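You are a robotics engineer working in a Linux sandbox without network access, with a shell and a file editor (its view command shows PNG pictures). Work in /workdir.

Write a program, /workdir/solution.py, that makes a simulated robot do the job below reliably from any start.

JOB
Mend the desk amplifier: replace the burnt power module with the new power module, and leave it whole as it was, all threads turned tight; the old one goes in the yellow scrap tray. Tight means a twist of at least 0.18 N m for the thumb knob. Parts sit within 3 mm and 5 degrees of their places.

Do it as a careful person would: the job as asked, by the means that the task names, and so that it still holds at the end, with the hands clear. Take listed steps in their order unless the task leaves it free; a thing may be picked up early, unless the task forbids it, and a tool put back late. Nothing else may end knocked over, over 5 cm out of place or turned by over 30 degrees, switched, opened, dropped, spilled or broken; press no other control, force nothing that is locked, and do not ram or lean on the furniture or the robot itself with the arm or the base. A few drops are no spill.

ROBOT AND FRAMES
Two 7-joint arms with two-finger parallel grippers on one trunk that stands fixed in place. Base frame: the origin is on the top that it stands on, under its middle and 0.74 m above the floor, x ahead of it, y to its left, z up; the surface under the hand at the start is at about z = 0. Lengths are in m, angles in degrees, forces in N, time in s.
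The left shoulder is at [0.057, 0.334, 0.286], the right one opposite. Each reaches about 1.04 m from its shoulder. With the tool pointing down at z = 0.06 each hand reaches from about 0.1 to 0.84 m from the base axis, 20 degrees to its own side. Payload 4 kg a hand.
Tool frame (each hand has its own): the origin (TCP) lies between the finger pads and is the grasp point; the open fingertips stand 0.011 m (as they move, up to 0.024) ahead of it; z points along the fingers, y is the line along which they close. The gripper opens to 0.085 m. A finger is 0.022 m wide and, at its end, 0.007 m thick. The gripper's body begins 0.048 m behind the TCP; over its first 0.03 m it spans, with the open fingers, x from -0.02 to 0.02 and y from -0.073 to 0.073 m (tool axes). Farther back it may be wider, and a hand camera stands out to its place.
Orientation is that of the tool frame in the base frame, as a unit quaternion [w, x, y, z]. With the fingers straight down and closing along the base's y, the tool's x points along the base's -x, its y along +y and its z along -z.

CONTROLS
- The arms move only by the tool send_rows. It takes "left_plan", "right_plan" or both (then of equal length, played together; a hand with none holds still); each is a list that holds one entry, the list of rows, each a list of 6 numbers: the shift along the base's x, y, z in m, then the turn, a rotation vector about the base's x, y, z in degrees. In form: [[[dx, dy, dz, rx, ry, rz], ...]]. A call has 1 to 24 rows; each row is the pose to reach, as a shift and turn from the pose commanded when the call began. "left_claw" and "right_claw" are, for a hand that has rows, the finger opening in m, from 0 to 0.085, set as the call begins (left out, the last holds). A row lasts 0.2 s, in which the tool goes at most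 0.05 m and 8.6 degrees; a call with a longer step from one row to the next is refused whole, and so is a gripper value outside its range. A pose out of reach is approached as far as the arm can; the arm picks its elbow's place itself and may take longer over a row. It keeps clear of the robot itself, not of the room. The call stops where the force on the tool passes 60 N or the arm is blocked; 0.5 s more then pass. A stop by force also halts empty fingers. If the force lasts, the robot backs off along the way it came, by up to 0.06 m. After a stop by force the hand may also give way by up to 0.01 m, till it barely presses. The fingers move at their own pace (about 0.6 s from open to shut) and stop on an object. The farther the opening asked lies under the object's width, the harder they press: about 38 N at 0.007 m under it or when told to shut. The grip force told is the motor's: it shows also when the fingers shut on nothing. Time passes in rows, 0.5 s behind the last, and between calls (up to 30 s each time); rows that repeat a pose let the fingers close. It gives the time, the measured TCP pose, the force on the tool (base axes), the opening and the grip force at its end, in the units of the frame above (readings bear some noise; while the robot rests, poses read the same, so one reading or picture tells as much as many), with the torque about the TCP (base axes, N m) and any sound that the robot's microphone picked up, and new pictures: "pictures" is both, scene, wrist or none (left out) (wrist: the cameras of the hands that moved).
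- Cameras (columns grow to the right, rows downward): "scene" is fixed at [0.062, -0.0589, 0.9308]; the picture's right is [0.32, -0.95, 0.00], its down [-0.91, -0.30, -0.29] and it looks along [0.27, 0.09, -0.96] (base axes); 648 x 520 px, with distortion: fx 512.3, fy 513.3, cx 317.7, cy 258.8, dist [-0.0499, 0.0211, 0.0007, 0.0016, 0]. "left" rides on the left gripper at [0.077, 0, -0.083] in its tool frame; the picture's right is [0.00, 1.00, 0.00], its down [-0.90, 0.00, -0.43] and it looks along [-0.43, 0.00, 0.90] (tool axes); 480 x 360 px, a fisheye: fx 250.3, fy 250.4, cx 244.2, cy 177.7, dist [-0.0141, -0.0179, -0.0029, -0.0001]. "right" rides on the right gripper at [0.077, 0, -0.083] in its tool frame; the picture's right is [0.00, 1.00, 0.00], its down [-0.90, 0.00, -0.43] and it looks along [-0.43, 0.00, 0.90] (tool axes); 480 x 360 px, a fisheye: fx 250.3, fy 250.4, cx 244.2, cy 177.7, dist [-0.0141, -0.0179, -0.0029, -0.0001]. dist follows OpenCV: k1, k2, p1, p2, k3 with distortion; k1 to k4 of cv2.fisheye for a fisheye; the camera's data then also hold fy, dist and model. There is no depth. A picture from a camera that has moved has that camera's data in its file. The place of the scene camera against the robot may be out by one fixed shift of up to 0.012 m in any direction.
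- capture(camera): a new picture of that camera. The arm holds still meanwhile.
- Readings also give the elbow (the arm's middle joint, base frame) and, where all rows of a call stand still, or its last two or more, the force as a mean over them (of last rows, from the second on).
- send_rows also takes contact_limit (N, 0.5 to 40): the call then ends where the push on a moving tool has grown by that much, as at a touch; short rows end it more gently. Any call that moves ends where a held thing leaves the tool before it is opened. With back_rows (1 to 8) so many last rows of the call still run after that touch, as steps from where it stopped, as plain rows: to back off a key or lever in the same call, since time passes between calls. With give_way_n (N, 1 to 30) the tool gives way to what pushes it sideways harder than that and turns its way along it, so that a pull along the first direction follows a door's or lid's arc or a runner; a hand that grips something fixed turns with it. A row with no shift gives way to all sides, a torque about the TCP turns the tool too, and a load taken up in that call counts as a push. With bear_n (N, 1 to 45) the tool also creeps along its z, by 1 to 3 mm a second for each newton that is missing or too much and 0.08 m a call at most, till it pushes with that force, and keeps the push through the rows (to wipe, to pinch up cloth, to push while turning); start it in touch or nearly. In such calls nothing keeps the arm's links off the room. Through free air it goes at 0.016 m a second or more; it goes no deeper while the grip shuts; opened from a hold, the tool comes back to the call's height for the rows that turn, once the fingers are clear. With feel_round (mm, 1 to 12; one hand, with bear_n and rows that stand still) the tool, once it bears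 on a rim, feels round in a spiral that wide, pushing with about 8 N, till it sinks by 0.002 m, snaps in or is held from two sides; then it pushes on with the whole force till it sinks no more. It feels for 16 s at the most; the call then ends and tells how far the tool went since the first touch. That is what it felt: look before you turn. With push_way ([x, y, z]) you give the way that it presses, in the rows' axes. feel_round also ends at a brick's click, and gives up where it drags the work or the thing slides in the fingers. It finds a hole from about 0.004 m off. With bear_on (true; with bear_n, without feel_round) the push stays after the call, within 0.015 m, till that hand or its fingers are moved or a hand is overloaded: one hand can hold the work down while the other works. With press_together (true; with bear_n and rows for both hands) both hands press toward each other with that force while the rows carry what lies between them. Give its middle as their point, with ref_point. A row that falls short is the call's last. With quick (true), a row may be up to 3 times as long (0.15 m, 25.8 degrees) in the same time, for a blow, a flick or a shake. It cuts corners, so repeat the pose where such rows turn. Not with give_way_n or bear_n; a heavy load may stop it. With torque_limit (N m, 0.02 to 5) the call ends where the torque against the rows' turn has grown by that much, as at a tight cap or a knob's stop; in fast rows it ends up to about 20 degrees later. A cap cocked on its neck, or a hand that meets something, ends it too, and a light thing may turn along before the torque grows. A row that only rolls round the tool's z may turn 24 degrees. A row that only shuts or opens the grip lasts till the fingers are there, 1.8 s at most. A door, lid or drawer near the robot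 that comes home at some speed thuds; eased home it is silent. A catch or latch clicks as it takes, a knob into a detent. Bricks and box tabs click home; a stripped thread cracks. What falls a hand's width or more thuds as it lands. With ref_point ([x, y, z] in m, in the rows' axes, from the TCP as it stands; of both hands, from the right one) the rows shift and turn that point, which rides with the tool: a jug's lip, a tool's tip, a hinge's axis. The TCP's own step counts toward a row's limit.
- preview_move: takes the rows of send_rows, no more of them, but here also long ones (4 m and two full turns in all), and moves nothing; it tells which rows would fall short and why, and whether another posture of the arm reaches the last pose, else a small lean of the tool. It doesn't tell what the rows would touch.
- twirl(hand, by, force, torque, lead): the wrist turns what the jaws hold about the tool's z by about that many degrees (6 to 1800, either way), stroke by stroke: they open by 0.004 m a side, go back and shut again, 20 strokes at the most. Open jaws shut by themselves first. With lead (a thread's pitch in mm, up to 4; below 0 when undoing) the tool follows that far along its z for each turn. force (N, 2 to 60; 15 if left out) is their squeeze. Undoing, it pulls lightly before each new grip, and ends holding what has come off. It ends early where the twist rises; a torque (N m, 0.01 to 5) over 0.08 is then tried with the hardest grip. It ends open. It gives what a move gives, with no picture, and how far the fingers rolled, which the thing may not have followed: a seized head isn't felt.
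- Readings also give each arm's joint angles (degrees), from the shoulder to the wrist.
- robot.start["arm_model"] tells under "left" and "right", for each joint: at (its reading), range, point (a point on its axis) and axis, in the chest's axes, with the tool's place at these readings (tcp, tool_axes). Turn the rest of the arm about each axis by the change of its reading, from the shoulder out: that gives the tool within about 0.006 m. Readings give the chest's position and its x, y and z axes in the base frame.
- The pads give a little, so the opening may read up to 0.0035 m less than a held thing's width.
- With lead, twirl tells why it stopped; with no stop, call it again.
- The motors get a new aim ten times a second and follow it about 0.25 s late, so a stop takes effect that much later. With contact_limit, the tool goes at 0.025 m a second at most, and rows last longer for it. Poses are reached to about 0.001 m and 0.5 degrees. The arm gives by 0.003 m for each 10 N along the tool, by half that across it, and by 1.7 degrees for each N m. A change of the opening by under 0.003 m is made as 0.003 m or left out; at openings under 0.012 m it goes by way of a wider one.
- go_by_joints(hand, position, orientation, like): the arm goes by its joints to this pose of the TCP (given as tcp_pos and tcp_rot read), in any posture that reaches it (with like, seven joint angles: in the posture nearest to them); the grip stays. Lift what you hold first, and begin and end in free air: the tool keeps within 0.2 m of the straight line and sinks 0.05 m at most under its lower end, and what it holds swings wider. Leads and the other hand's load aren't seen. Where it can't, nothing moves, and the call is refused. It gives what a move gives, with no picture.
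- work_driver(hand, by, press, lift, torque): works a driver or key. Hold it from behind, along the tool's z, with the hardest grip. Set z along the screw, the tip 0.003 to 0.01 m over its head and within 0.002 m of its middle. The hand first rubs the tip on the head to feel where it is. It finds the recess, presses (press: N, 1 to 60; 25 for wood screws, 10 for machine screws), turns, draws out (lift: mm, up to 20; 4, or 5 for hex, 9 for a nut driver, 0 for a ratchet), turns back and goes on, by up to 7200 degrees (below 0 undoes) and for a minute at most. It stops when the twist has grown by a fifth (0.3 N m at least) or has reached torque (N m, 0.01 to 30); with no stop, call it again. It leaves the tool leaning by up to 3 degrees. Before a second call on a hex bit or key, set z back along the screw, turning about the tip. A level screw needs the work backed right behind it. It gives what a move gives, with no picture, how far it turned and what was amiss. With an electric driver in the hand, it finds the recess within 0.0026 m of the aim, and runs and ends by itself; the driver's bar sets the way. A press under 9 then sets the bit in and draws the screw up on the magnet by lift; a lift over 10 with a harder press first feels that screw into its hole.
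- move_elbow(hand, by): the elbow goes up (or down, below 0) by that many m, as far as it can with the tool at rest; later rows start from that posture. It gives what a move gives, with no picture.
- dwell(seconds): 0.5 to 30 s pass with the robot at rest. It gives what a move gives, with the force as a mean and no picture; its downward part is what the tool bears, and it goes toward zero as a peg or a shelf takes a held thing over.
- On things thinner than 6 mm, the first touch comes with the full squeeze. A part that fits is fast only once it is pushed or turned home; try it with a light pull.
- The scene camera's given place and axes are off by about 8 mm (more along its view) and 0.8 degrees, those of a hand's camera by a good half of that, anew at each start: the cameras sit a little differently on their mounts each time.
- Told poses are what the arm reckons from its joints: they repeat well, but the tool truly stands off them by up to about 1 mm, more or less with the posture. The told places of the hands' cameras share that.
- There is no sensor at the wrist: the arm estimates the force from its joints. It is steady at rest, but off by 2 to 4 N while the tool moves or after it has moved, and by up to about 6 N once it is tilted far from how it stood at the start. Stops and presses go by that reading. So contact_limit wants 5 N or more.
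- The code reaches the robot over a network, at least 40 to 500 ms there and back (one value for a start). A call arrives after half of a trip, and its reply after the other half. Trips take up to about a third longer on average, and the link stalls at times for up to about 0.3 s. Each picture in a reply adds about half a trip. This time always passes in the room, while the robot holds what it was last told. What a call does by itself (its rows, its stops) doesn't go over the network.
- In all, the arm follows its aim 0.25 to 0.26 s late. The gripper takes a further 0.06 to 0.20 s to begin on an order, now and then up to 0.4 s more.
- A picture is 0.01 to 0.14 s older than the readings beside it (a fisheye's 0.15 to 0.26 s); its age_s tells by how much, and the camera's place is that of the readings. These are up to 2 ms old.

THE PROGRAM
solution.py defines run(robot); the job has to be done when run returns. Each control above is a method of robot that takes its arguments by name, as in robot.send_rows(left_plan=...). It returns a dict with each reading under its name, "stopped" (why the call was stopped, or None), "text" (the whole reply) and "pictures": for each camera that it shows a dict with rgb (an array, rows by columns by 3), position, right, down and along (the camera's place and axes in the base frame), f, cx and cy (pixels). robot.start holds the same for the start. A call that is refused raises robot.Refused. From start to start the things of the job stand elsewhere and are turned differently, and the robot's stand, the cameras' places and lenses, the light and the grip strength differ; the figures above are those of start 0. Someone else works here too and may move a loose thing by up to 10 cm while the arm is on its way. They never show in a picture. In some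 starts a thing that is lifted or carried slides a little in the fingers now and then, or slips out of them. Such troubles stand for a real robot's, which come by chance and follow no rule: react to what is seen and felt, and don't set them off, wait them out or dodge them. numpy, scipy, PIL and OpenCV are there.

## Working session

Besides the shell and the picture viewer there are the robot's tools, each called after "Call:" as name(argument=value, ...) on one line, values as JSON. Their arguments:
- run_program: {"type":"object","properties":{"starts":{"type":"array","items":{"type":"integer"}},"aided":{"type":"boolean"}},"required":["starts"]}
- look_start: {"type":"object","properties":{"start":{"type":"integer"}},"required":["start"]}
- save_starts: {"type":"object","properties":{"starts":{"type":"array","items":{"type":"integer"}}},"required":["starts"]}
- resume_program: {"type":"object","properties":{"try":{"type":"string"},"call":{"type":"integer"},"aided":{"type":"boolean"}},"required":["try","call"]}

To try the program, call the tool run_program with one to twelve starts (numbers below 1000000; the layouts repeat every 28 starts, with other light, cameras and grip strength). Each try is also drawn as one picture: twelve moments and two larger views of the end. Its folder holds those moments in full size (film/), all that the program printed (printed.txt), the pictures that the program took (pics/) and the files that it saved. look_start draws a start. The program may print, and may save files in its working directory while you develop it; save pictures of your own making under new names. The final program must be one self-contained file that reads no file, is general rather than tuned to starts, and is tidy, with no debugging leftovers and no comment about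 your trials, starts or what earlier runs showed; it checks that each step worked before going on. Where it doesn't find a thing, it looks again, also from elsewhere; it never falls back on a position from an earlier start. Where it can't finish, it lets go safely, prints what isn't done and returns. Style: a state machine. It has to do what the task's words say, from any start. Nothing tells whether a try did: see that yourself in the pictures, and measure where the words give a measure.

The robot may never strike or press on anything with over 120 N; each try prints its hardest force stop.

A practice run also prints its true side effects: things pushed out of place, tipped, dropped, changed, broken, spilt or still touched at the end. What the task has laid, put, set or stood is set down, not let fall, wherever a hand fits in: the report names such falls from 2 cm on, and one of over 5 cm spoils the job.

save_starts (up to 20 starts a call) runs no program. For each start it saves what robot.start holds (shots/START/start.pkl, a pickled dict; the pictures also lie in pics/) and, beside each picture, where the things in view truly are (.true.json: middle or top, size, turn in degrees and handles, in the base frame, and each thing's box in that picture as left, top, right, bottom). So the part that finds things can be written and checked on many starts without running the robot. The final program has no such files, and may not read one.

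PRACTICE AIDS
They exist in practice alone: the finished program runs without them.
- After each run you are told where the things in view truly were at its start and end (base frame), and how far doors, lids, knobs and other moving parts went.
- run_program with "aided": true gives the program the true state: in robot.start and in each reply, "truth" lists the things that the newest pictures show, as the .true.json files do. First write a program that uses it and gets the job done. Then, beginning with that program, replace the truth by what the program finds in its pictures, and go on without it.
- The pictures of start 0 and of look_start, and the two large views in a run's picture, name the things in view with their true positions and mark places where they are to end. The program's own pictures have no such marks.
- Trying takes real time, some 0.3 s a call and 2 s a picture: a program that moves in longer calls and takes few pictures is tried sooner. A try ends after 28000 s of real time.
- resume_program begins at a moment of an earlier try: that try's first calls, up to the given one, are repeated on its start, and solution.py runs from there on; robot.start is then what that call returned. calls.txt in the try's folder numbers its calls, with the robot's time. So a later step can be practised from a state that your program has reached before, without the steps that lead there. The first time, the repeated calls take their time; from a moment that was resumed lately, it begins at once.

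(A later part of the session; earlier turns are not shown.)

```bash
cd /workdir; for s in 7 9 26; do echo "=== $s"; sed -n '/INJECT/,$p' runs/041_start$s/trace.txt | grep -v "track\|load " | cut -c1-200 | head -36; done
```

```text
=== 7
[49 331s] INJECT ('KNOB_OFF', 'travel', 0.41) (0.2084 0.1300 0.0955) y85.8 t1.1
>>> While trying to unscrew the thumb knob: the thumb knob slipped out of the fingers.
[50 332s]   search thumb knob
[58 354s]   fallen thumb knob 4 agree 0.29 [0.206 0.132 0.058] tilt 49 bottom 0.0461 ('err', array([-1.9,  1.9, -1.1]), 'tilt', 0)
[66 390s]   fallen thumb knob not found 4 [[0.206, 0.132, 0.058]] ([0.208, 0.13, 0.059], 0)
[74 415s]   fallen thumb knob not found 4 [[-0.16, 0.144, 0.034], [0.203, 0.135, 0.058], [0.128, 0.066, 0.034]] ([0.208, 0.13, 0.059], 0)
[82 451s]   fallen thumb knob not found 4 [[0.128, 0.063, 0.022], [0.14, 0.132, 0.022], [-0.16, 0.144, 0.034]] ([0.208, 0.13, 0.059], 0)
[90 487s]   fallen thumb knob not found 4 [[0.257, 0.129, 0.034], [-0.16, 0.141, 0.034], [0.215, 0.129, 0.058]] ([0.208, 0.13, 0.059], 0)
[98 524s]   fallen thumb knob not found 4 [[0.212, 0.312, 0.01], [0.035, 0.435, 0.022], [0.206, 0.147, 0.07]] ([0.208, 0.13, 0.059], 0)
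[109 574s]   fallen thumb knob not found 4 [[-0.16, 0.138, 0.034], [0.206, 0.12, 0.07], [-0.16, 0.114, 0.034]] ([0.208, 0.13, 0.059], 0)
[117 613s]   fallen thumb knob not found 4 [[0.209, 0.126, 0.058], [-0.058, 0.003, 0.058], [0.209, 0.15, 0.034]] ([0.208, 0.13, 0.059], 0)
[125 650s]   fallen thumb knob not found 4 [[-0.037, 0.069, 0.046], [-0.031, 0.045, 0.07], [-0.046, 0.09, 0.022]] ([0.208, 0.13, 0.059], 0)
[133 690s]   fallen thumb knob 4 agree 0.48 [0.206 0.129 0.062] tilt 26 bottom 0.0520 ('err', array([-2.3, -0.9,  3.2]), 'tilt', 0)
[133 690s]   fallen thumb knob 4 agree 0.34 [0.204 0.138 0.053] tilt 83 bottom 0.0396 ('err', array([-4.3,  8.1, -5.6]), 'tilt', 0)
[133 690s]   fallen thumb knob 4 agree 0.32 [0.204 0.132 0.055] tilt 13 bottom 0.0461 ('err', array([-3.7,  2.1, -4.1]), 'tilt', 0)
[143 734s]   fallen thumb knob not found 4 [[0.206, 0.129, 0.062]] ([0.208, 0.13, 0.059], 0)
[151 759s]   fallen thumb knob not found 4 [[0.204, 0.138, 0.053]] ([0.208, 0.13, 0.059], 0)
[159 783s]   fallen thumb knob not found 4 [[0.204, 0.132, 0.055]] ([0.208, 0.13, 0.059], 0)
[170 817s]   fallen thumb knob 4 agree 0.28 [0.206 0.131 0.065] tilt 147 bottom 0.0513 ('err', array([-1.8,  1.4,  5.6]), 'tilt', 0)
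[181 869s]   fallen thumb knob not found 4 [[0.206, 0.131, 0.065]] ([0.208, 0.13, 0.059], 0)
>>> While trying to unscrew the thumb knob: the thumb knob is nowhere to be seen.
[181 869s]   search thumb knob
[189 893s]   fallen thumb knob not found 4 [[0.206, 0.132, 0.058], [0.209, 0.156, 0.01], [-0.16, 0.138, 0.034]] ([0.208, 0.13, 0.059], 0)
[197 932s]   fallen thumb knob not found 4 [[-0.16, 0.141, 0.034], [0.2, 0.135, 0.058], [0.128, 0.066, 0.034]] ([0.208, 0.13, 0.059], 0)
[205 970s]   fallen thumb knob not found 4 [[0.131, 0.063, 0.022], [0.14, 0.132, 0.022], [-0.16, 0.144, 0.034]] ([0.208, 0.13, 0.059], 0)
[213 1010s]   fallen thumb knob not found 4 [[0.257, 0.129, 0.034], [-0.16, 0.141, 0.034], [0.215, 0.129, 0.07]] ([0.208, 0.13, 0.059], 0)
[221 1050s]   fallen thumb knob not found 4 [[0.212, 0.312, 0.01], [0.035, 0.435, 0.022], [0.206, 0.138, 0.058]] ([0.208, 0.13, 0.059], 0)
[232 1099s]   fallen thumb knob not found 4 [[-0.16, 0.138, 0.034], [0.203, 0.117, 0.07], [-0.16, 0.114, 0.034]] ([0.208, 0.13, 0.059], 0)
[240 1140s]   fallen thumb knob not found 4 [[0.206, 0.126, 0.058], [-0.058, 0.006, 0.034], [0.206, 0.102, 0.082]] ([0.208, 0.13, 0.059], 0)
[248 1177s]   fallen thumb knob not found 4 [[-0.043, 0.078, 0.034], [-0.016, 0.057, 0.01], [-0.037, 0.048, 0.07]] ([0.208, 0.13, 0.059], 0)
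[256 1218s]   fallen thumb knob 4 agree 0.45 [0.205 0.129 0.063] tilt 30 bottom 0.0524 ('err', array([-2.6, -1.2,  3.9]), 'tilt', 0)
[256 1218s]   fallen thumb knob 4 agree 0.41 [0.205 0.129 0.06 ] tilt 17 bottom 0.0506 ('err', array([-2.6, -0.5,  1. ]), 'tilt', 0)
[256 1218s]   fallen thumb knob 4 agree 0.30 [0.204 0.134 0.055] tilt 40 bottom 0.0442 ('err', array([-4. ,  3.5, -3.6]), 'tilt', 0)
[266 1264s]   fallen thumb knob not found 4 [[0.205, 0.129, 0.063]] ([0.208, 0.13, 0.059], 0)
[274 1287s]   fallen thumb knob not found 4 [[0.205, 0.129, 0.06]] ([0.208, 0.13, 0.059], 0)
[282 1311s]   fallen thumb knob not found 4 [[0.204, 0.134, 0.055]] ([0.208, 0.13, 0.059], 0)
=== 9
[50 320s] INJECT ('KNOB_OFF', 'lift', 0.062) (0.2591 0.0075 0.1419) y-27.4 t1.1
>>> While trying to unscrew the thumb knob: the thumb knob slipped out of the fingers.
[50 320s]   search thumb knob
   [51 324s go_by_joints] thud, thud 
[61 348s]   fallen thumb knob not found 4 [[0.326, 0.003, 0.022], [0.293, -0.06, 0.022], [0.185, 0.0, 0.034]] ([-0.168, 1.008, -0.726], 90)
[69 383s]   fallen thumb knob not found 4 [[0.188, 0.003, 0.034]] ([-0.168, 1.008, -0.726], 90)
[81 418s]   fallen thumb knob not found 4 [[0.323, -0.003, 0.034], [0.044, -0.03, 0.01], [0.29, -0.066, 0.034]] ([-0.168, 1.008, -0.726], 90)
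[91 460s]   fallen thumb knob not found 4 [[0.428, 0.135, 0.046], [0.428, 0.111, 0.034], [0.431, 0.003, 0.022]] ([-0.168, 1.008, -0.726], 90)
[99 497s]   fallen thumb knob not found 4 [[0.227, 0.084, 0.034], [0.038, -0.024, 0.01], [0.209, 0.051, 0.034]] ([-0.168, 1.008, -0.726], 90)
[107 532s]   fallen thumb knob not found 4 [[0.185, 0.0, 0.034], [0.038, -0.024, 0.01], [0.329, 0.0, 0.022]] ([-0.168, 1.008, -0.726], 90)
[117 573s]   fallen thumb knob not found 4 [[0.293, -0.06, 0.022], [0.326, 0.003, 0.022], [0.428, 0.102, 0.034]] ([-0.168, 1.008, -0.726], 90)
[125 608s]   fallen thumb knob not found 4 [[0.185, -0.015, 0.01], [0.17, -0.033, 0.046], [0.059, -0.015, 0.082]] ([-0.168, 1.008, -0.726], 90)
[136 653s]   fallen thumb knob not found 4 [[0.188, 0.003, 0.034], [0.056, 0.006, 0.082], [0.236, 0.096, 0.034]] ([-0.168, 1.008, -0.726], 90)
[148 700s]   fallen thumb knob 4 agree 0.37 [ 0.076 -0.439  0.015] tilt 107 bottom 0.0000 ('err', array([  243.9, -1446.9,   741.1]), 'tilt', 90)
[148 700s]   fallen thumb knob 4 agree 0.36 [ 0.075 -0.439  0.015] tilt 107 bottom 0.0000 ('err', array([  243.5, -1446.7,   741.3]), 'tilt', 90)
[148 700s]   fallen thumb knob 4 agree 0.36 [ 0.076 -0.439  0.015] tilt 107 bottom 0.0000 ('err', array([  243.8, -1446.5,   741.3]), 'tilt', 90)
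>>> While trying to unscrew the thumb knob: no hand can get at the thumb knob.
[148 700s]   search thumb knob
[156 748s]   fallen thumb knob 4 agree 0.36 [ 0.077 -0.438  0.015] tilt 107 bottom 0.0000 ('err', array([  245.4, -1446.5,   741.4]), 'tilt', 90)
[156 748s]   fallen thumb knob 4 agree 0.36 [ 0.078 -0.439  0.015] tilt 106 bottom 0.0000 ('err', array([  245.6, -1446.5,   741.2]), 'tilt', 90)
[156 748s]   fallen thumb knob 4 agree 0.36 [ 0.077 -0.439  0.015] tilt 109 bottom 0.0000 ('err', array([  245.5, -1446.6,   741.2]), 'tilt', 90)
>>> While trying to unscrew the thumb knob: no hand can get at the thumb knob.
[156 748s]   search thumb knob
[164 795s]   fallen thumb knob 4 agree 0.37 [ 0.078 -0.438  0.015] tilt 109 bottom 0.0000 ('err', array([  246. , -1446.2,   741.3]), 'tilt', 90)
[164 795s]   fallen thumb knob 4 agree 0.37 [ 0.077 -0.439  0.015] tilt 109 bottom 0.0000 ('err', array([  245.4, -1446.6,   741.3]), 'tilt', 90)
[164 795s]   fallen thumb knob 4 agree 0.36 [ 0.077 -0.438  0.015] tilt 109 bottom 0.0000 ('err', array([  245.4, -1446.4,   741.3]), 'tilt', 90)
>>> While trying to unscrew the thumb knob: no hand can get at the thumb knob.
[164 795s]   search thumb knob
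[172 842s]   fallen thumb knob 4 agree 0.39 [ 0.077 -0.438  0.015] tilt 110 bottom 0.0001 ('err', array([  245.3, -1446.4,   741.4]), 'tilt', 90)
[172 842s]   fallen thumb knob 4 agree 0.38 [ 0.077 -0.439  0.015] tilt 109 bottom 0.0000 ('err', array([  245.2, -1446.6,   741.4]), 'tilt', 90)
[172 842s]   fallen thumb knob 4 agree 0.39 [ 0.077 -0.439  0.016] tilt 110 bottom 0.0003 ('err', array([  245.4, -1446.5,   741.5]), 'tilt', 90)
>>> While trying to unscrew the thumb knob: no hand can get at the thumb knob.
[172 842s]   search thumb knob
[180 890s]   fallen thumb knob 4 agree 0.34 [ 0.076 -0.438  0.015] tilt 109 bottom 0.0000 ('err', array([  244.1, -1446.3,   741.4]), 'tilt', 90)
[180 890s]   fallen thumb knob 4 agree 0.33 [ 0.076 -0.439  0.015] tilt 109 bottom 0.0000 ('err', array([  243.8, -1446.5,   741.2]), 'tilt', 90)
[180 890s]   fallen thumb knob 4 agree 0.35 [ 0.076 -0.438  0.015] tilt 109 bottom 0.0000 ('err', array([  244.3, -1446.4,   741.3]), 'tilt', 90)
=== 26
[75 378s] INJECT ('LID_OFF', 'down', 0.057) (0.2357 -0.2278 0.0692) y-150.1 t0.1
>>> While trying to take the lid off: the lid slipped out of the fingers.
[76 379s]   search lid
[84 405s]   fallen lid 4 agree 0.74 [ 0.237 -0.229  0.013] tilt 0 bottom 0.0000 ('err', array([ 1. , -0.9,  0. ]), 'tilt', 0)
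[92 437s]   fallen lid 4 agree 0.75 [ 0.237 -0.228  0.013] tilt 0 bottom 0.0000 ('err', array([0.6, 0.4, 0. ]), 'tilt', 0)
[92 437s] ===== LID_OFF
[94 450s] ===== OLD_OUT
[94 450s]   pick burnt module right (0.1938 -0.0315 0.0070) y-13.4 t0.0 err(-0.3 0.4 0.0) 1 tilt 0 grip (0.0000 -0.0040 0.0460) y-0.0 t0.0 lean 0 w26 gap 0.035
   [107 474s send_rows] pop 
[111 481s] INJECT ('OLD_OUT', 'travel', 0.773) (0.2430 0.1461 0.0994) y-3.6 t0.4
>>> While trying to put the burnt module into the scrap tray: the burnt module slipped out of the fingers.
[111 481s]   search burnt module
[119 500s]   fallen burnt module not found 4 [[0.122, 0.045, 0.022], [0.251, 0.243, 0.022], [0.218, 0.213, 0.01]] ([0.231, 0.227, 0.025], 17)
[127 550s]   fallen burnt module not found 4 [[0.215, 0.216, 0.022], [0.122, 0.045, 0.022], [0.194, 0.027, 0.022]] ([0.231, 0.227, 0.025], 17)
[135 599s]   fallen burnt module not found 4 [[0.197, 0.027, 0.022], [0.125, 0.045, 0.022], [0.212, 0.222, 0.022]] ([0.231, 0.227, 0.025], 17)
[143 649s]   fallen burnt module not found 4 [[0.191, 0.03, 0.022], [0.251, 0.24, 0.022], [0.239, 0.207, 0.01]] ([0.231, 0.227, 0.025], 17)
[151 699s]   fallen burnt module not found 4 [[0.212, 0.228, 0.022], [0.245, 0.246, 0.022], [0.191, 0.027, 0.022]] ([0.231, 0.227, 0.025], 17)
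[162 757s]   fallen burnt module not found 4 [[0.194, 0.03, 0.034], [0.125, 0.048, 0.034], [0.233, 0.21, 0.01]] ([0.231, 0.227, 0.025], 17)
[170 807s]   fallen burnt module not found 4 [[0.224, 0.216, 0.01], [0.224, 0.18, 0.034], [0.215, 0.147, 0.07]] ([0.231, 0.227, 0.025], 17)
[178 856s]   fallen burnt module not found 4 [] ([0.231, 0.227, 0.025], 17)
[186 879s]   fallen burnt module not found 4 [[0.233, 0.21, 0.01], [0.242, 0.177, 0.034], [0.248, 0.246, 0.022]] ([0.231, 0.227, 0.025], 17)
[194 929s]   fallen burnt module not found 4 [[0.224, 0.162, 0.046], [0.227, 0.198, 0.022]] ([0.231, 0.227, 0.025], 17)
>>> While trying to put the burnt module into the scrap tray: the burnt module is nowhere to be seen.
[194 929s]   search burnt module
[205 981s]   fallen burnt module not found 4 [[0.125, 0.045, 0.022], [0.251, 0.243, 0.022], [0.218, 0.213, 0.01]] ([0.231, 0.227, 0.025], 17)
[213 1030s]   fallen burnt module not found 4 [[0.215, 0.216, 0.01], [0.122, 0.045, 0.022], [0.194, 0.027, 0.022]] ([0.231, 0.227, 0.025], 17)
[221 1079s]   fallen burnt module not found 4 [[0.197, 0.027, 0.022], [0.125, 0.045, 0.022], [0.212, 0.222, 0.022]] ([0.231, 0.227, 0.025], 17)
[229 1129s]   fallen burnt module not found 4 [[0.191, 0.03, 0.022], [0.251, 0.243, 0.022], [0.239, 0.21, 0.01]] ([0.231, 0.227, 0.025], 17)
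[237 1180s]   fallen burnt module not found 4 [[0.212, 0.228, 0.022], [0.245, 0.243, 0.022], [0.191, 0.027, 0.022]] ([0.231, 0.227, 0.025], 17)
[248 1238s]   fallen burnt module not found 4 [[0.194, 0.03, 0.034], [0.125, 0.048, 0.022], [0.233, 0.21, 0.01]] ([0.231, 0.227, 0.025], 17)
[256 1288s]   fallen burnt module not found 4 [[0.224, 0.201, 0.022], [0.215, 0.168, 0.046], [0.215, 0.234, 0.01]] ([0.231, 0.227, 0.025], 17)
[264 1337s]   fallen burnt module not found 4 [] ([0.231, 0.227, 0.025], 17)
[272 1360s]   fallen burnt module not found 4 [[0.233, 0.21, 0.01], [0.242, 0.177, 0.034]] ([0.231, 0.227, 0.025], 17)
[280 1404s]   fallen burnt module not found 4 [[0.224, 0.165, 0.046], [0.224, 0.201, 0.022], [0.224, 0.129, 0.07]] ([0.231, 0.227, 0.025], 17)
>>> While trying to put the burnt module into the scrap tray: the burnt module is nowhere to be seen.
>>> Not done: put the burnt module into the scrap tray; plug the new module in; put the lid back on; set the thumb knob on its stud; turn the thumb knob tight.
```

```bash
cd /workdir; for s in 12 22; do echo "=== $s"; sed -n '/OLD_OUT/,$p' runs/041_start$s/trace.txt | grep -v "track" | cut -c1-200 | head -60; done
```

```text
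=== 12
[97 466s] ===== OLD_OUT
[97 466s]   pick burnt module right (0.1509 -0.0602 0.0070) y-132.1 t0.0 err(-0.5 -0.6 0.0) -1 tilt 0 grip (0.0000 -0.0040 0.0460) y-0.0 t0.0 lean 0 w26 gap 0.028
   [107 486s send_rows] pop 
[109 490s] INJECT ('OLD_OUT', 'lift', 0.086) (0.1515 -0.0608 0.0931) y-131.9 t0.2
>>> While trying to put the burnt module into the scrap tray: the burnt module slipped out of the fingers.
[109 490s]   search burnt module
[121 522s]   fallen burnt module 4 agree 0.39 [ 0.163 -0.082  0.026] tilt 2 bottom 0.0078 ('err', array([ 0.5, -0.8,  1. ]), 'tilt', 0)
[121 522s]   fallen burnt module 4 agree 0.37 [ 0.163 -0.082  0.028] tilt 4 bottom 0.0095 ('err', array([ 0.7, -0.7,  3.1]), 'tilt', 0)
[129 572s]   fallen burnt module not found 4 [[0.163, -0.082, 0.026]] ([0.162, -0.081, 0.025], 0)
[137 602s]   fallen burnt module not found 4 [[0.163, -0.082, 0.028]] ([0.162, -0.081, 0.025], 0)
[145 633s]   fallen burnt module 4 agree 0.36 [ 0.165 -0.081  0.023] tilt 10 bottom 0.0022 ('err', array([ 3. ,  0.4, -1.5]), 'tilt', 0)
[153 684s]   fallen burnt module not found 4 [[0.165, -0.081, 0.023]] ([0.162, -0.081, 0.025], 0)
[161 717s]   fallen burnt module not found 4 [[0.254, -0.036, 0.022], [0.206, -0.09, 0.022], [0.143, -0.072, 0.01]] ([0.162, -0.081, 0.025], 0)
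[173 781s]   fallen burnt module not found 4 [[0.164, -0.102, 0.046], [0.182, -0.132, 0.01], [0.149, -0.069, 0.01]] ([0.162, -0.081, 0.025], 0)
[181 832s]   fallen burnt module not found 4 [[0.155, -0.063, 0.01], [0.158, -0.099, 0.046], [0.2, -0.09, 0.034]] ([0.162, -0.081, 0.025], 0)
[189 883s]   fallen burnt module not found 4 [[0.17, -0.096, 0.046], [0.17, -0.132, 0.01], [0.173, -0.06, 0.082]] ([0.162, -0.081, 0.025], 0)
[199 942s]   fallen burnt module 4 agree 0.34 [ 0.229 -0.044  0.027] tilt 85 bottom 0.0016 ('err', array([67.5, 37.2,  1.6]), 'tilt', 0)
[207 994s]   fallen burnt module not found 4 [[0.229, -0.044, 0.027]] ([0.162, -0.081, 0.025], 0)
[215 1030s]   fallen burnt module not found 4 [[0.254, -0.033, 0.022], [0.206, -0.087, 0.022], [0.245, -0.066, 0.046]] ([0.162, -0.081, 0.025], 0)
[225 1089s]   fallen burnt module not found 4 [[0.143, -0.066, 0.01], [0.167, -0.096, 0.046], [0.146, -0.123, 0.01]] ([0.162, -0.081, 0.025], 0)
[233 1141s]   fallen burnt module not found 4 [[0.17, -0.108, 0.034], [0.161, -0.141, 0.01], [0.176, -0.072, 0.058]] ([0.162, -0.081, 0.025], 0)
>>> While trying to put the burnt module into the scrap tray: the burnt module is nowhere to be seen.
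[233 1141s]   search burnt module
[245 1203s]   fallen burnt module 4 agree 0.38 [ 0.163 -0.082  0.028] tilt 4 bottom 0.0091 ('err', array([ 0.9, -1.2,  3.1]), 'tilt', 0)
[245 1203s]   fallen burnt module 4 agree 0.33 [ 0.164 -0.081  0.031] tilt 7 bottom 0.0113 ('err', array([ 1.5, -0.5,  6.3]), 'tilt', 0)
[253 1253s]   fallen burnt module 4 agree 0.29 [ 0.162 -0.08   0.034] tilt 12 bottom 0.0112 ('err', array([-0.2,  0.6,  8.5]), 'tilt', 0)
[253 1253s]   pick burnt module left (0.1623 -0.0841 0.0164) y-136.5 t12.1 err(1.9 2.5 9.4) -1 tilt 0 grip (0.0000 -0.0040 0.0463) y180.0 t0.0 lean 12 w26 gap 0.009
[261 1286s]   load burnt module s0.33 slid [ 0.1  0.  10.5] [-0.  -1.6  0. ] err(1.9 5.4 -0.3) -0 tilt 0
[262 1292s]   set_down burnt module (0.2720 -0.1320 0.0000) y150.0 t0.0 tilt 0 lean 0
[265 1299s]   contact 8 z 0.0581 load z 0.0119 [1.4, 0.3, 3.1]
[266 1299s]   load burnt module s0.28 slid [ 0.1 -0.   4.8] [ 0.   0.9 -0. ] err(0.9 3.0 10.1) 0 tilt 12
>>> While trying to put the burnt module into the scrap tray: something lies where the burnt module was to go.
[268 1305s]   set_down burnt module (0.2000 -0.2040 0.0000) y150.0 t0.0 tilt 0 lean 0
[271 1312s]   contact 8 z 0.0580 load z 0.0118 [-0.6, -0.3, 0.2]
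[272 1312s]   load burnt module s0.23 slid [0.1 0.  4.9] [-0.   1.2 -0. ] err(1.2 3.6 10.0) 0 tilt 12
>>> While trying to put the burnt module into the scrap tray: something lies where the burnt module was to go.
[274 1326s]   set_down burnt module (0.0440 -0.1080 0.0000) y-60.0 t0.0 tilt 0 lean 0
[277 1333s]   contact 8 z 0.0583 load z 0.0121 [0.2, -0.1, 1.9]
[278 1333s]   load burnt module s0.25 slid [ 0.1 -0.   4.7] [ 0.   0.9 -0. ] err(0.7 2.4 10.5) 1 tilt 12
>>> While trying to put the burnt module into the scrap tray: something lies where the burnt module was to go.
[281 1344s]   set_down burnt module (0.0920 0.0840 0.0000) y60.0 t0.0 tilt 0 lean 0
[284 1351s]   contact 8 z 0.0581 load z 0.0119 [-0.5, -0.9, 1.0]
[285 1351s]   load burnt module s0.22 slid [ 0.1 -0.   4.8] [ 0.   1.2 -0. ] err(-0.0 2.7 10.1) 0 tilt 11
>>> While trying to put the burnt module into the scrap tray: something lies where the burnt module was to go.
>>> Not done: put the burnt module into the scrap tray; plug the new module in; put the lid back on; set the thumb knob on its stud; turn the thumb knob tight.
[287 1369s]   set_down burnt module (0.3200 0.0000 0.0000) y180.0 t0.0 tilt 0 lean 0
[290 1377s]   contact 8 z 0.0581 load z 0.0119 [0.2, -0.7, 1.6]
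[291 1377s]   load burnt module s0.23 slid [-0.   0.  -2.3] [-0.  -0.8  0. ] err(-0.1 2.8 17.2) 0 tilt 11
>>> While letting go: something lies where the burnt module was to go.
[293 1385s]   contact 8 z 0.0581 load z 0.0119 [0.4, -1.9, 2.6]
[295 1389s] ===== CLEAR
calls 298 clock 1394.0 real 2800
=== 22
[118 524s] ===== OLD_OUT
[118 524s]   pick burnt module left (0.2393 0.1059 0.0070) y59.5 t0.0 err(-0.4 0.5 0.0) -1 tilt 0 grip (0.0000 -0.0040 0.0460) y180.0 t0.0 lean 0 w26 gap 0.043
   [131 546s send_rows] pop 
[133 548s]   load burnt module s0.97 slid [-0.1  0.  -1.1] [-0.   0.2 -0. ] err(-0.1 -0.1 0.7) -0 tilt 0
   [134 551s go_by_joints] thud stopped (left hand): the held thing left the tool; the commanded pose is now the measured one
>>> While trying to put the burnt module into the scrap tray: the burnt module slipped out of the fingers.
[134 551s]   search burnt module
[143 571s]   fallen burnt module 4 agree 0.49 [ 0.015 -0.271  0.041] tilt 126 bottom 0.0166 ('err', array([-1.9,  1. ,  4.3]), 'tilt', 131)
[143 571s]   fallen burnt module 4 agree 0.48 [ 0.015 -0.271  0.041] tilt 128 bottom 0.0165 ('err', array([-1.6,  1.3,  4.1]), 'tilt', 131)
[143 571s]   fallen burnt module 4 agree 0.48 [ 0.015 -0.271  0.039] tilt 129 bottom 0.0149 ('err', array([-1.8,  1. ,  2.3]), 'tilt', 131)
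[143 571s]   fallen burnt module 4 agree 0.49 [ 0.015 -0.272  0.041] tilt 127 bottom 0.0164 ('err', array([-1.7,  0.5,  3.6]), 'tilt', 131)
[143 571s]   pick burnt module right (0.0187 -0.2580 0.0512) y165.4 t52.6 err(1.8 -13.9 48.2) 176 tilt 131 grip (0.0014 0.0000 -0.0065) y-0.0 t30.0 lean 58 w54 gap 0.009
   REFUSED go_by_joints it found no way there; nothing moved
   REFUSED go_by_joints it found no way there; nothing moved
   REFUSED go_by_joints it found no way there; nothing moved
>>> While trying to put the burnt module into the scrap tray: go_by_joints was refused: it found no way there; nothing moved.
[152 614s]   search burnt module
[163 640s]   fallen burnt module 4 agree 0.56 [ 0.012 -0.274  0.028] tilt 150 bottom 0.0030 ('err', array([ 0.4, -0.7,  2.6]), 'tilt', 160)
[163 640s]   fallen burnt module 4 agree 0.56 [ 0.012 -0.274  0.027] tilt 152 bottom 0.0033 ('err', array([ 0.1, -0.6,  2.3]), 'tilt', 160)
[163 640s]   fallen burnt module 4 agree 0.54 [ 0.012 -0.273  0.029] tilt 149 bottom 0.0048 ('err', array([-0.4, -0.2,  4.1]), 'tilt', 160)
[163 640s]   fallen burnt module 4 agree 0.55 [ 0.012 -0.273  0.029] tilt 152 bottom 0.0046 ('err', array([-0.2, -0.3,  3.6]), 'tilt', 160)
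[163 640s]   pick burnt module right (0.0135 -0.2652 0.0440) y163.8 t28.2 err(0.8 -7.9 46.0) 179 tilt 160 grip (-0.0075 0.0000 -0.0030) y-0.0 t30.0 lean 42 w54 gap 0.008
[175 700s]   load burnt module s0.54 slid [ 0.   0.  -1.8] [ 0.   0.1 -0. ] err(0.8 -9.7 47.8) -178 tilt 161
>>> While trying to put the burnt module into the scrap tray: the right arm has no free way.
   [176 707s go_by_joints] thud stopped (right hand): the held thing left the tool; the commanded pose is now the measured one
>>> While trying to put the burnt module into the scrap tray: the burnt module slipped out of the fingers.
[176 707s]   search burnt module
   REFUSED go_by_joints it found no way there; nothing moved
   REFUSED go_by_joints it found no way there; nothing moved
   REFUSED go_by_joints it found no way there; nothing moved
   REFUSED go_by_joints it found no way there; nothing moved
>>> While trying to put the burnt module into the scrap tray: go_by_joints was refused: it found no way there; nothing moved.
[181 710s]   search burnt module
[192 738s]   fallen burnt module not found 4 [[0.065, -0.201, 0.046], [0.176, 0.12, 0.034], [0.14, 0.06, 0.034]] ([0.068, -0.203, 0.023], 103)
[200 786s]   fallen burnt module not found 4 [[0.065, -0.204, 0.046]] ([0.068, -0.203, 0.023], 103)
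[208 820s]   fallen burnt module not found 4 [[0.059, -0.21, 0.034]] ([0.068, -0.203, 0.023], 103)
[216 855s]   fallen burnt module not found 4 [[0.179, 0.123, 0.034], [0.143, 0.066, 0.022], [0.068, -0.192, 0.046]] ([0.068, -0.203, 0.023], 103)
[227 913s]   fallen burnt module not found 4 [[0.182, 0.123, 0.022], [0.146, 0.06, 0.022], [0.065, -0.198, 0.046]] ([0.068, -0.203, 0.023], 103)
[238 972s]   fallen burnt module not found 4 [[0.068, -0.198, 0.046], [0.035, -0.213, 0.01]] ([0.068, -0.203, 0.023], 103)
[248 1022s]   fallen burnt module not found 4 [[0.143, 0.066, 0.034], [0.179, 0.126, 0.022]] ([0.068, -0.203, 0.023], 103)
[256 1066s]   fallen burnt module not found 4 [[0.179, 0.129, 0.034]] ([0.068, -0.203, 0.023], 103)
[264 1100s]   fallen burnt module not found 4 [[0.182, 0.129, 0.034], [0.146, 0.066, 0.034], [0.173, 0.096, 0.01]] ([0.068, -0.203, 0.023], 103)
>>> While trying to put the burnt module into the scrap tray: the burnt module is nowhere to be seen.
>>> Not done: put the burnt module into the scrap tray; plug the new module in; put the lid back on; set the thumb knob on its stud; turn the thumb knob tight.
[264 1100s] ===== CLEAR
calls 268 clock 1136.4 real 2558
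```

```bash
cd /workdir; echo "=== 13"; sed -n '/INJECT ..OLD_OUT/,$p' runs/041_start13/trace.txt | grep -v "track" | awk '!(/fallen/ && $1==p){print} {p=/fallen/?$1:""}' | cut -c1-190 | head -110
```

```text
=== 13
[133 539s] INJECT ('OLD_OUT', 'down', 0.005) (0.2498 0.1972 0.0209) y-90.3 t0.2
>>> While trying to put the burnt module into the scrap tray: the burnt module slipped out of the fingers.
[134 541s]   search burnt module
[142 563s]   fallen burnt module not found 4 [[0.23, 0.189, 0.01], [0.263, 0.18, 0.01], [0.239, 0.222, 0.022]] ([0.25, 0.198, 0.022], 0)
[150 612s]   fallen burnt module not found 4 [[0.23, 0.195, 0.022], [0.266, 0.18, 0.01], [0.239, 0.228, 0.01]] ([0.25, 0.198, 0.022], 0)
[158 662s]   fallen burnt module 4 agree 0.30 [0.25  0.195 0.022] tilt 14 bottom 0.0000 ('err', array([ 0.3, -3.2, -0.3]), 'tilt', 0)
[166 712s]   fallen burnt module 4 agree 0.27 [0.25  0.198 0.019] tilt 1 bottom 0.0015 ('err', array([-0.3, -0.1, -2.8]), 'tilt', 0)
[166 712s]   pick burnt module right (0.2497 0.1981 0.0017) y-90.1 t0.6 err(-0.1 -0.3 -2.3) 3 tilt 0 grip (0.0000 -0.0040 0.0458) y90.0 t0.0 lean 1 w30 gap 0.010
[174 749s]   load burnt module s0.82 slid [-0.   0.1 -2.3] [-0.  -0.3  0.1] err(-0.8 0.7 0.4) 0 tilt 1
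[175 752s]   set_down burnt module (0.3680 -0.0720 0.0000) y-120.0 t0.0 tilt 0 lean 0
[178 761s]   contact 8 z 0.0435 load z -0.0001 [-1.1, -1.1, 1.2]
>>> While trying to put the burnt module into the scrap tray: the burnt module was shifted to where it can be gripped.
[181 764s]   search burnt module
[192 792s]   fallen burnt module 4 agree 0.47 [ 0.368 -0.072  0.018] tilt 0 bottom 0.0000 ('err', array([ 0.2, -0. , -0.5]), 'tilt', 0)
[200 840s]   fallen burnt module 4 agree 0.52 [ 0.368 -0.072  0.018] tilt 0 bottom 0.0000 ('err', array([-0.1,  0.3, -0.5]), 'tilt', 0)
[200 840s] ===== OLD_OUT
[200 840s]   pick burnt module right (0.3679 -0.0717 0.0000) y-120.3 t0.0 err(-0.2 -0.3 0.0) -0 tilt 0 grip (0.0000 -0.0040 0.0458) y90.0 t0.0 lean 0 w30 gap 0.010
[215 894s]   load burnt module s0.84 slid [0.  0.1 0.3] [-0.  0.  0.] err(-0.4 0.9 -0.1) -0 tilt 0
   [216 898s go_by_joints]  stopped (right hand): the held thing left the tool; the commanded pose is now the measured one
>>> While trying to put the burnt module into the scrap tray: the burnt module slipped out of the fingers.
[216 898s]   search burnt module
[227 924s]   fallen burnt module 4 agree 0.55 [ 0.409 -0.017  0.019] tilt 103 bottom 0.0000 ('err', array([ 0.4,  0.2, -0.1]), 'tilt', 103)
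[237 980s]   fallen burnt module 4 agree 0.57 [ 0.409 -0.016  0.019] tilt 103 bottom 0.0000 ('err', array([ 0.1,  0.8, -0.1]), 'tilt', 103)
[237 980s]   pick burnt module right (0.4105 0.0008 0.0228) y85.1 t77.0 err(17.9 -0.0 28.8) 179 tilt 103 grip (0.0128 -0.0040 0.0430) y-0.0 t60.0 lean 43 w26 gap 0.010
[245 1025s]   load burnt module s0.78 slid [ 0.   0.  -0.5] [ 0.  -0.7 -0. ] err(17.3 -0.0 29.2) 179 tilt 103
   [248 1035s go_by_joints]  stopped (right hand): the held thing left the tool; the commanded pose is now the measured one
>>> While trying to put the burnt module into the scrap tray: the burnt module slipped out of the fingers.
[249 1036s]   search burnt module
[260 1063s]   fallen burnt module 4 agree 0.67 [ 0.233 -0.179  0.019] tilt 103 bottom 0.0000 ('err', array([-0.1,  0.5, -0.1]), 'tilt', 103)
[268 1111s]   fallen burnt module 4 agree 0.63 [ 0.233 -0.18   0.019] tilt 103 bottom 0.0000 ('err', array([ 0.1,  0.3, -0.1]), 'tilt', 103)
[268 1111s]   pick burnt module left (0.2200 -0.1906 0.0228) y-140.2 t77.0 err(16.7 -0.2 28.8) -178 tilt 103 grip (0.0130 0.0000 0.0175) y-0.0 t60.0 lean 43 w54 gap 0.006
[276 1161s]   load burnt module s0.76 slid [-0.   0.1 -0.6] [-0.1 -1.2  0.2] err(16.3 -0.2 28.7) 180 tilt 104
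[277 1174s]   set_down burnt module (0.0703 -0.1119 0.0045) y-60.0 t15.0 tilt 15 lean 46
[280 1182s]   contact 8 z 0.0247 load z 0.0053 [1.5, -0.4, 0.9]
>>> While trying to put the burnt module into the scrap tray: the burnt module was let go before it stood upright.
[283 1187s]   search burnt module
[292 1208s]   fallen burnt module 4 agree 0.51 [ 0.066 -0.105  0.018] tilt 0 bottom 0.0000 ('err', array([-0.2,  0.1, -0.5]), 'tilt', 0)
[300 1256s]   fallen burnt module 4 agree 0.51 [ 0.066 -0.105  0.018] tilt 0 bottom 0.0000 ('err', array([-0.3,  0.1, -0.5]), 'tilt', 0)
[300 1256s] ===== OLD_OUT
[300 1256s]   pick burnt module left (0.0657 -0.1049 0.0000) y-61.8 t0.0 err(-0.2 -0.2 0.0) 0 tilt 0 grip (0.0000 -0.0040 0.0460) y180.0 t0.0 lean 0 w26 gap 0.036
[312 1292s]   load burnt module s0.91 slid [ 0.1 -0.  -0.5] [0.  0.2 0. ] err(-0.3 0.4 1.5) 0 tilt 0
[315 1297s]   load burnt module s0.88 slid [-0.   0.   2.6] [-0.   0.1  0. ] err(-0.4 0.4 0.8) 0 tilt 0
[317 1298s]   load burnt module s0.89 slid [-0.   0.   2.6] [-0.   0.3  0. ] err(0.2 0.4 1.1) 0 tilt 0
[317 1298s]   set_down burnt module (0.2500 0.1953 0.0040) y45.0 t0.0 tilt 0 lean 0
[320 1306s]   contact 8 z 0.0532 load z 0.0046 [1.0, 0.4, 0.3]
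[323 1310s]   confirm burnt module s0.76 off 0.3 err(0.2 -0.4 0.0) 0 tilt 0
[323 1310s] ===== NEW_IN
[323 1310s]   pick new module left (0.1780 -0.2574 0.0000) y43.6 t0.0 err(-0.3 -0.3 0.0) 180 tilt 0 grip (0.0000 -0.0040 0.0460) y180.0 t0.0 lean 0 w26 gap 0.012
>>> While trying to plug the new module in: the new module stands elsewhere now.
[326 1315s] ===== NEW_IN
[326 1315s]   pick new module left (0.1778 -0.2571 0.0000) y-136.0 t0.0 err(0.2 -0.1 0.0) -0 tilt 0 grip (0.0000 -0.0040 0.0460) y-0.0 t0.0 lean 0 w26 gap 0.010
[337 1329s]   load new module s0.85 slid [ 0.1 -0.  -0.3] [ 0.   0.4 -0. ] err(-0.2 -0.1 0.9) -0 tilt 0
[339 1332s] INJECT ('NEW_IN', 'travel', 0.417) (0.2037 -0.1827 0.0978) y-130.9 t0.3
>>> While trying to plug the new module in: the new module slipped out of the fingers.
[339 1332s]   search new module
[347 1352s]   fallen new module 4 agree 0.56 [ 0.157 -0.122  0.019] tilt 103 bottom 0.0000 ('err', array([ 0.7,  0.2, -0.1]), 'tilt', 103)
[355 1401s]   fallen new module 4 agree 0.61 [ 0.157 -0.122  0.019] tilt 103 bottom 0.0000 ('err', array([ 0.7,  0.4, -0.1]), 'tilt', 103)
[355 1401s]   pick new module left (0.1694 -0.1103 0.0228) y-138.4 t77.0 err(-17.8 0.2 28.8) 180 tilt 103 grip (-0.0145 0.0000 0.0061) y-0.0 t75.0 lean 2 w54 gap 0.010
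[363 1442s]   load new module s0.30 slid [ 0.  -0.  -1.1] [0.  1.6 0. ] err(-17.4 0.2 30.3) 180 tilt 104
[364 1445s]   set_down new module (0.1845 -0.1412 0.0228) y-120.0 t77.0 tilt 103 lean 2
[367 1453s]   contact 8 z 0.0361 load z 0.0228 [1.2, 2.2, 1.0]
>>> While trying to plug the new module in: the new module was let go before it stood upright.
[369 1457s]   search new module
[377 1476s]   fallen new module 4 agree 0.59 [ 0.176 -0.156  0.019] tilt 103 bottom 0.0000 ('err', array([-0. ,  0.7, -0.1]), 'tilt', 103)
[385 1524s]   fallen new module 4 agree 0.58 [ 0.176 -0.156  0.019] tilt 103 bottom 0.0000 ('err', array([-0.1,  1. , -0.1]), 'tilt', 103)
[385 1524s]   pick new module left (0.1844 -0.1413 0.0228) y-119.9 t77.0 err(-17.8 -0.6 28.8) 179 tilt 103 grip (-0.0145 0.0000 0.0061) y-0.0 t75.0 lean 2 w54 gap 0.010
[393 1562s]   load new module s0.31 slid [ 0.  -0.  -0.9] [ 0.   1.1 -0.1] err(-17.4 -0.2 30.2) 179 tilt 103
[394 1564s]   set_down new module (0.1845 -0.1412 0.0228) y-120.0 t77.0 tilt 103 lean 2
[397 1573s]   contact 8 z 0.0358 load z 0.0229 [0.9, -0.3, -2.0]
>>> While trying to plug the new module in: the new module was let go before it stood upright.
[399 1577s]   search new module
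[407 1596s]   fallen new module 4 agree 0.60 [ 0.176 -0.156  0.019] tilt 103 bottom 0.0000 ('err', array([-0. ,  0.5, -0.1]), 'tilt', 103)
[415 1644s]   fallen new module 4 agree 0.59 [ 0.176 -0.157  0.019] tilt 103 bottom 0.0000 ('err', array([-0.1,  0.3, -0.1]), 'tilt', 103)
[415 1644s]   pick new module left (0.1844 -0.1419 0.0228) y-119.8 t77.0 err(-17.3 -0.2 28.8) 179 tilt 103 grip (-0.0145 0.0000 0.0061) y-0.0 t75.0 lean 2 w54 gap 0.010
[423 1683s]   load new module s0.41 slid [ 0.  -0.  -0.6] [ 0.   1.9 -0. ] err(-17.1 -0.3 30.0) -180 tilt 103
[424 1685s]   set_down new module (0.1845 -0.1412 0.0228) y-120.0 t77.0 tilt 103 lean 4
[427 1694s]   contact 8 z 0.0357 load z 0.0237 [1.1, -1.0, -0.4]
>>> While trying to plug the new module in: the new module was let go before it stood upright.
[429 1697s]   search new module
[437 1716s]   fallen new module 4 agree 0.60 [ 0.176 -0.156  0.019] tilt 103 bottom 0.0000 ('err', array([ 0.9,  0.5, -0.1]), 'tilt', 103)
[445 1765s]   fallen new module 4 agree 0.58 [ 0.176 -0.156  0.019] tilt 103 bottom 0.0000 ('err', array([ 0.8,  0.6, -0.1]), 'tilt', 103)
[445 1765s]   pick new module left (0.1843 -0.1417 0.0228) y-119.9 t77.0 err(-17.9 0.4 28.8) -180 tilt 103 grip (-0.0145 0.0000 0.0061) y-0.0 t75.0 lean 2 w54 gap 0.010
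[453 1803s]   load new module s0.50 slid [ 0.1 -0.  -0.7] [-0.   2.8 -0. ] err(-17.2 0.0 29.1) -180 tilt 103
[454 1805s]   set_down new module (0.1845 -0.1412 0.0228) y-120.0 t77.0 tilt 103 lean 5
[457 1813s]   contact 8 z 0.0360 load z 0.0236 [0.8, -0.9, 0.5]
>>> While trying to plug the new module in: the new module was let go before it stood upright.
[459 1817s]   search new module
[467 1836s]   fallen new module 4 agree 0.60 [ 0.176 -0.157  0.019] tilt 103 bottom 0.0000 ('err', array([-0. ,  0.5, -0.1]), 'tilt', 103)
[475 1884s]   fallen new module 4 agree 0.59 [ 0.176 -0.156  0.019] tilt 103 bottom 0.0000 ('err', array([-0.1,  0.6, -0.1]), 'tilt', 103)
[475 1884s]   pick new module left (0.1846 -0.1417 0.0228) y-120.9 t77.0 err(-17.5 -0.4 28.8) 179 tilt 103 grip (-0.0145 0.0000 0.0061) y-0.0 t75.0 lean 2 w54 gap 0.010
[483 1922s]   load new module s0.41 slid [ 0.   0.  -0.1] [ 0.1  0.9 -0.1] err(-18.2 0.1 29.4) 179 tilt 104
[484 1924s]   set_down new module (0.1845 -0.1412 0.0228) y-120.0 t77.0 tilt 103 lean 3
[487 1932s]   contact 8 z 0.0356 load z 0.0230 [1.3, 0.8, 1.5]
>>> While trying to plug the new module in: the new module was let go before it stood upright.
[489 1936s]   search new module
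[497 1956s]   fallen new module 4 agree 0.59 [ 0.175 -0.156  0.019] tilt 103 bottom 0.0000 ('err', array([ 0.3,  0.9, -0.1]), 'tilt', 103)
[505 2004s]   fallen new module 4 agree 0.58 [ 0.176 -0.157  0.019] tilt 103 bottom 0.0000 ('err', array([ 1. ,  0.4, -0.1]), 'tilt', 103)
[505 2004s]   pick new module left (0.1845 -0.1418 0.0228) y-120.0 t77.0 err(-17.9 0.7 28.8) -180 tilt 103 grip (-0.0145 0.0000 0.0061) y-0.0 t75.0 lean 2 w54 gap 0.010
[513 2042s]   load new module s0.37 slid [ 0.  -0.  -0.5] [-0.   2.2  0. ] err(-17.8 0.6 29.7) -179 tilt 104
[514 2044s]   set_down new module (0.1845 -0.1412 0.0228) y-120.0 t77.0 tilt 103 lean 2
[517 2052s]   contact 8 z 0.0352 load z 0.0226 [0.6, -1.2, 0.9]
>>> While trying to plug the new module in: the new module was let go before it stood upright.
[519 2056s]   search new module
[527 2076s]   fallen new module 4 agree 0.59 [ 0.176 -0.156  0.019] tilt 103 bottom 0.0000 ('err', array([-0.2, -0.2, -0.1]), 'tilt', 103)
[535 2124s]   fallen new module 4 agree 0.57 [ 0.176 -0.156  0.019] tilt 103 bottom 0.0000 ('err', array([-0.2, -0.1, -0.1]), 'tilt', 103)
[535 2124s]   pick new module left (0.1844 -0.1414 0.0228) y-120.5 t77.0 err(-16.8 -0.2 28.8) 180 tilt 103 grip (-0.0145 0.0000 0.0061) y-0.0 t75.0 lean 2 w54 gap 0.010
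[543 2163s]   load new module s0.41 slid [ 0.1  0.  -0.8] [ 0.   2.5 -0.1] err(-17.7 -0.1 30.1) -179 tilt 104
[544 2165s]   set_down new module (0.1845 -0.1412 0.0228) y-120.0 t77.0 tilt 103 lean 5
[547 2173s]   contact 8 z 0.0360 load z 0.0239 [0.7, -0.1, 0.6]
>>> While trying to plug the new module in: the new module was let go before it stood upright.
```

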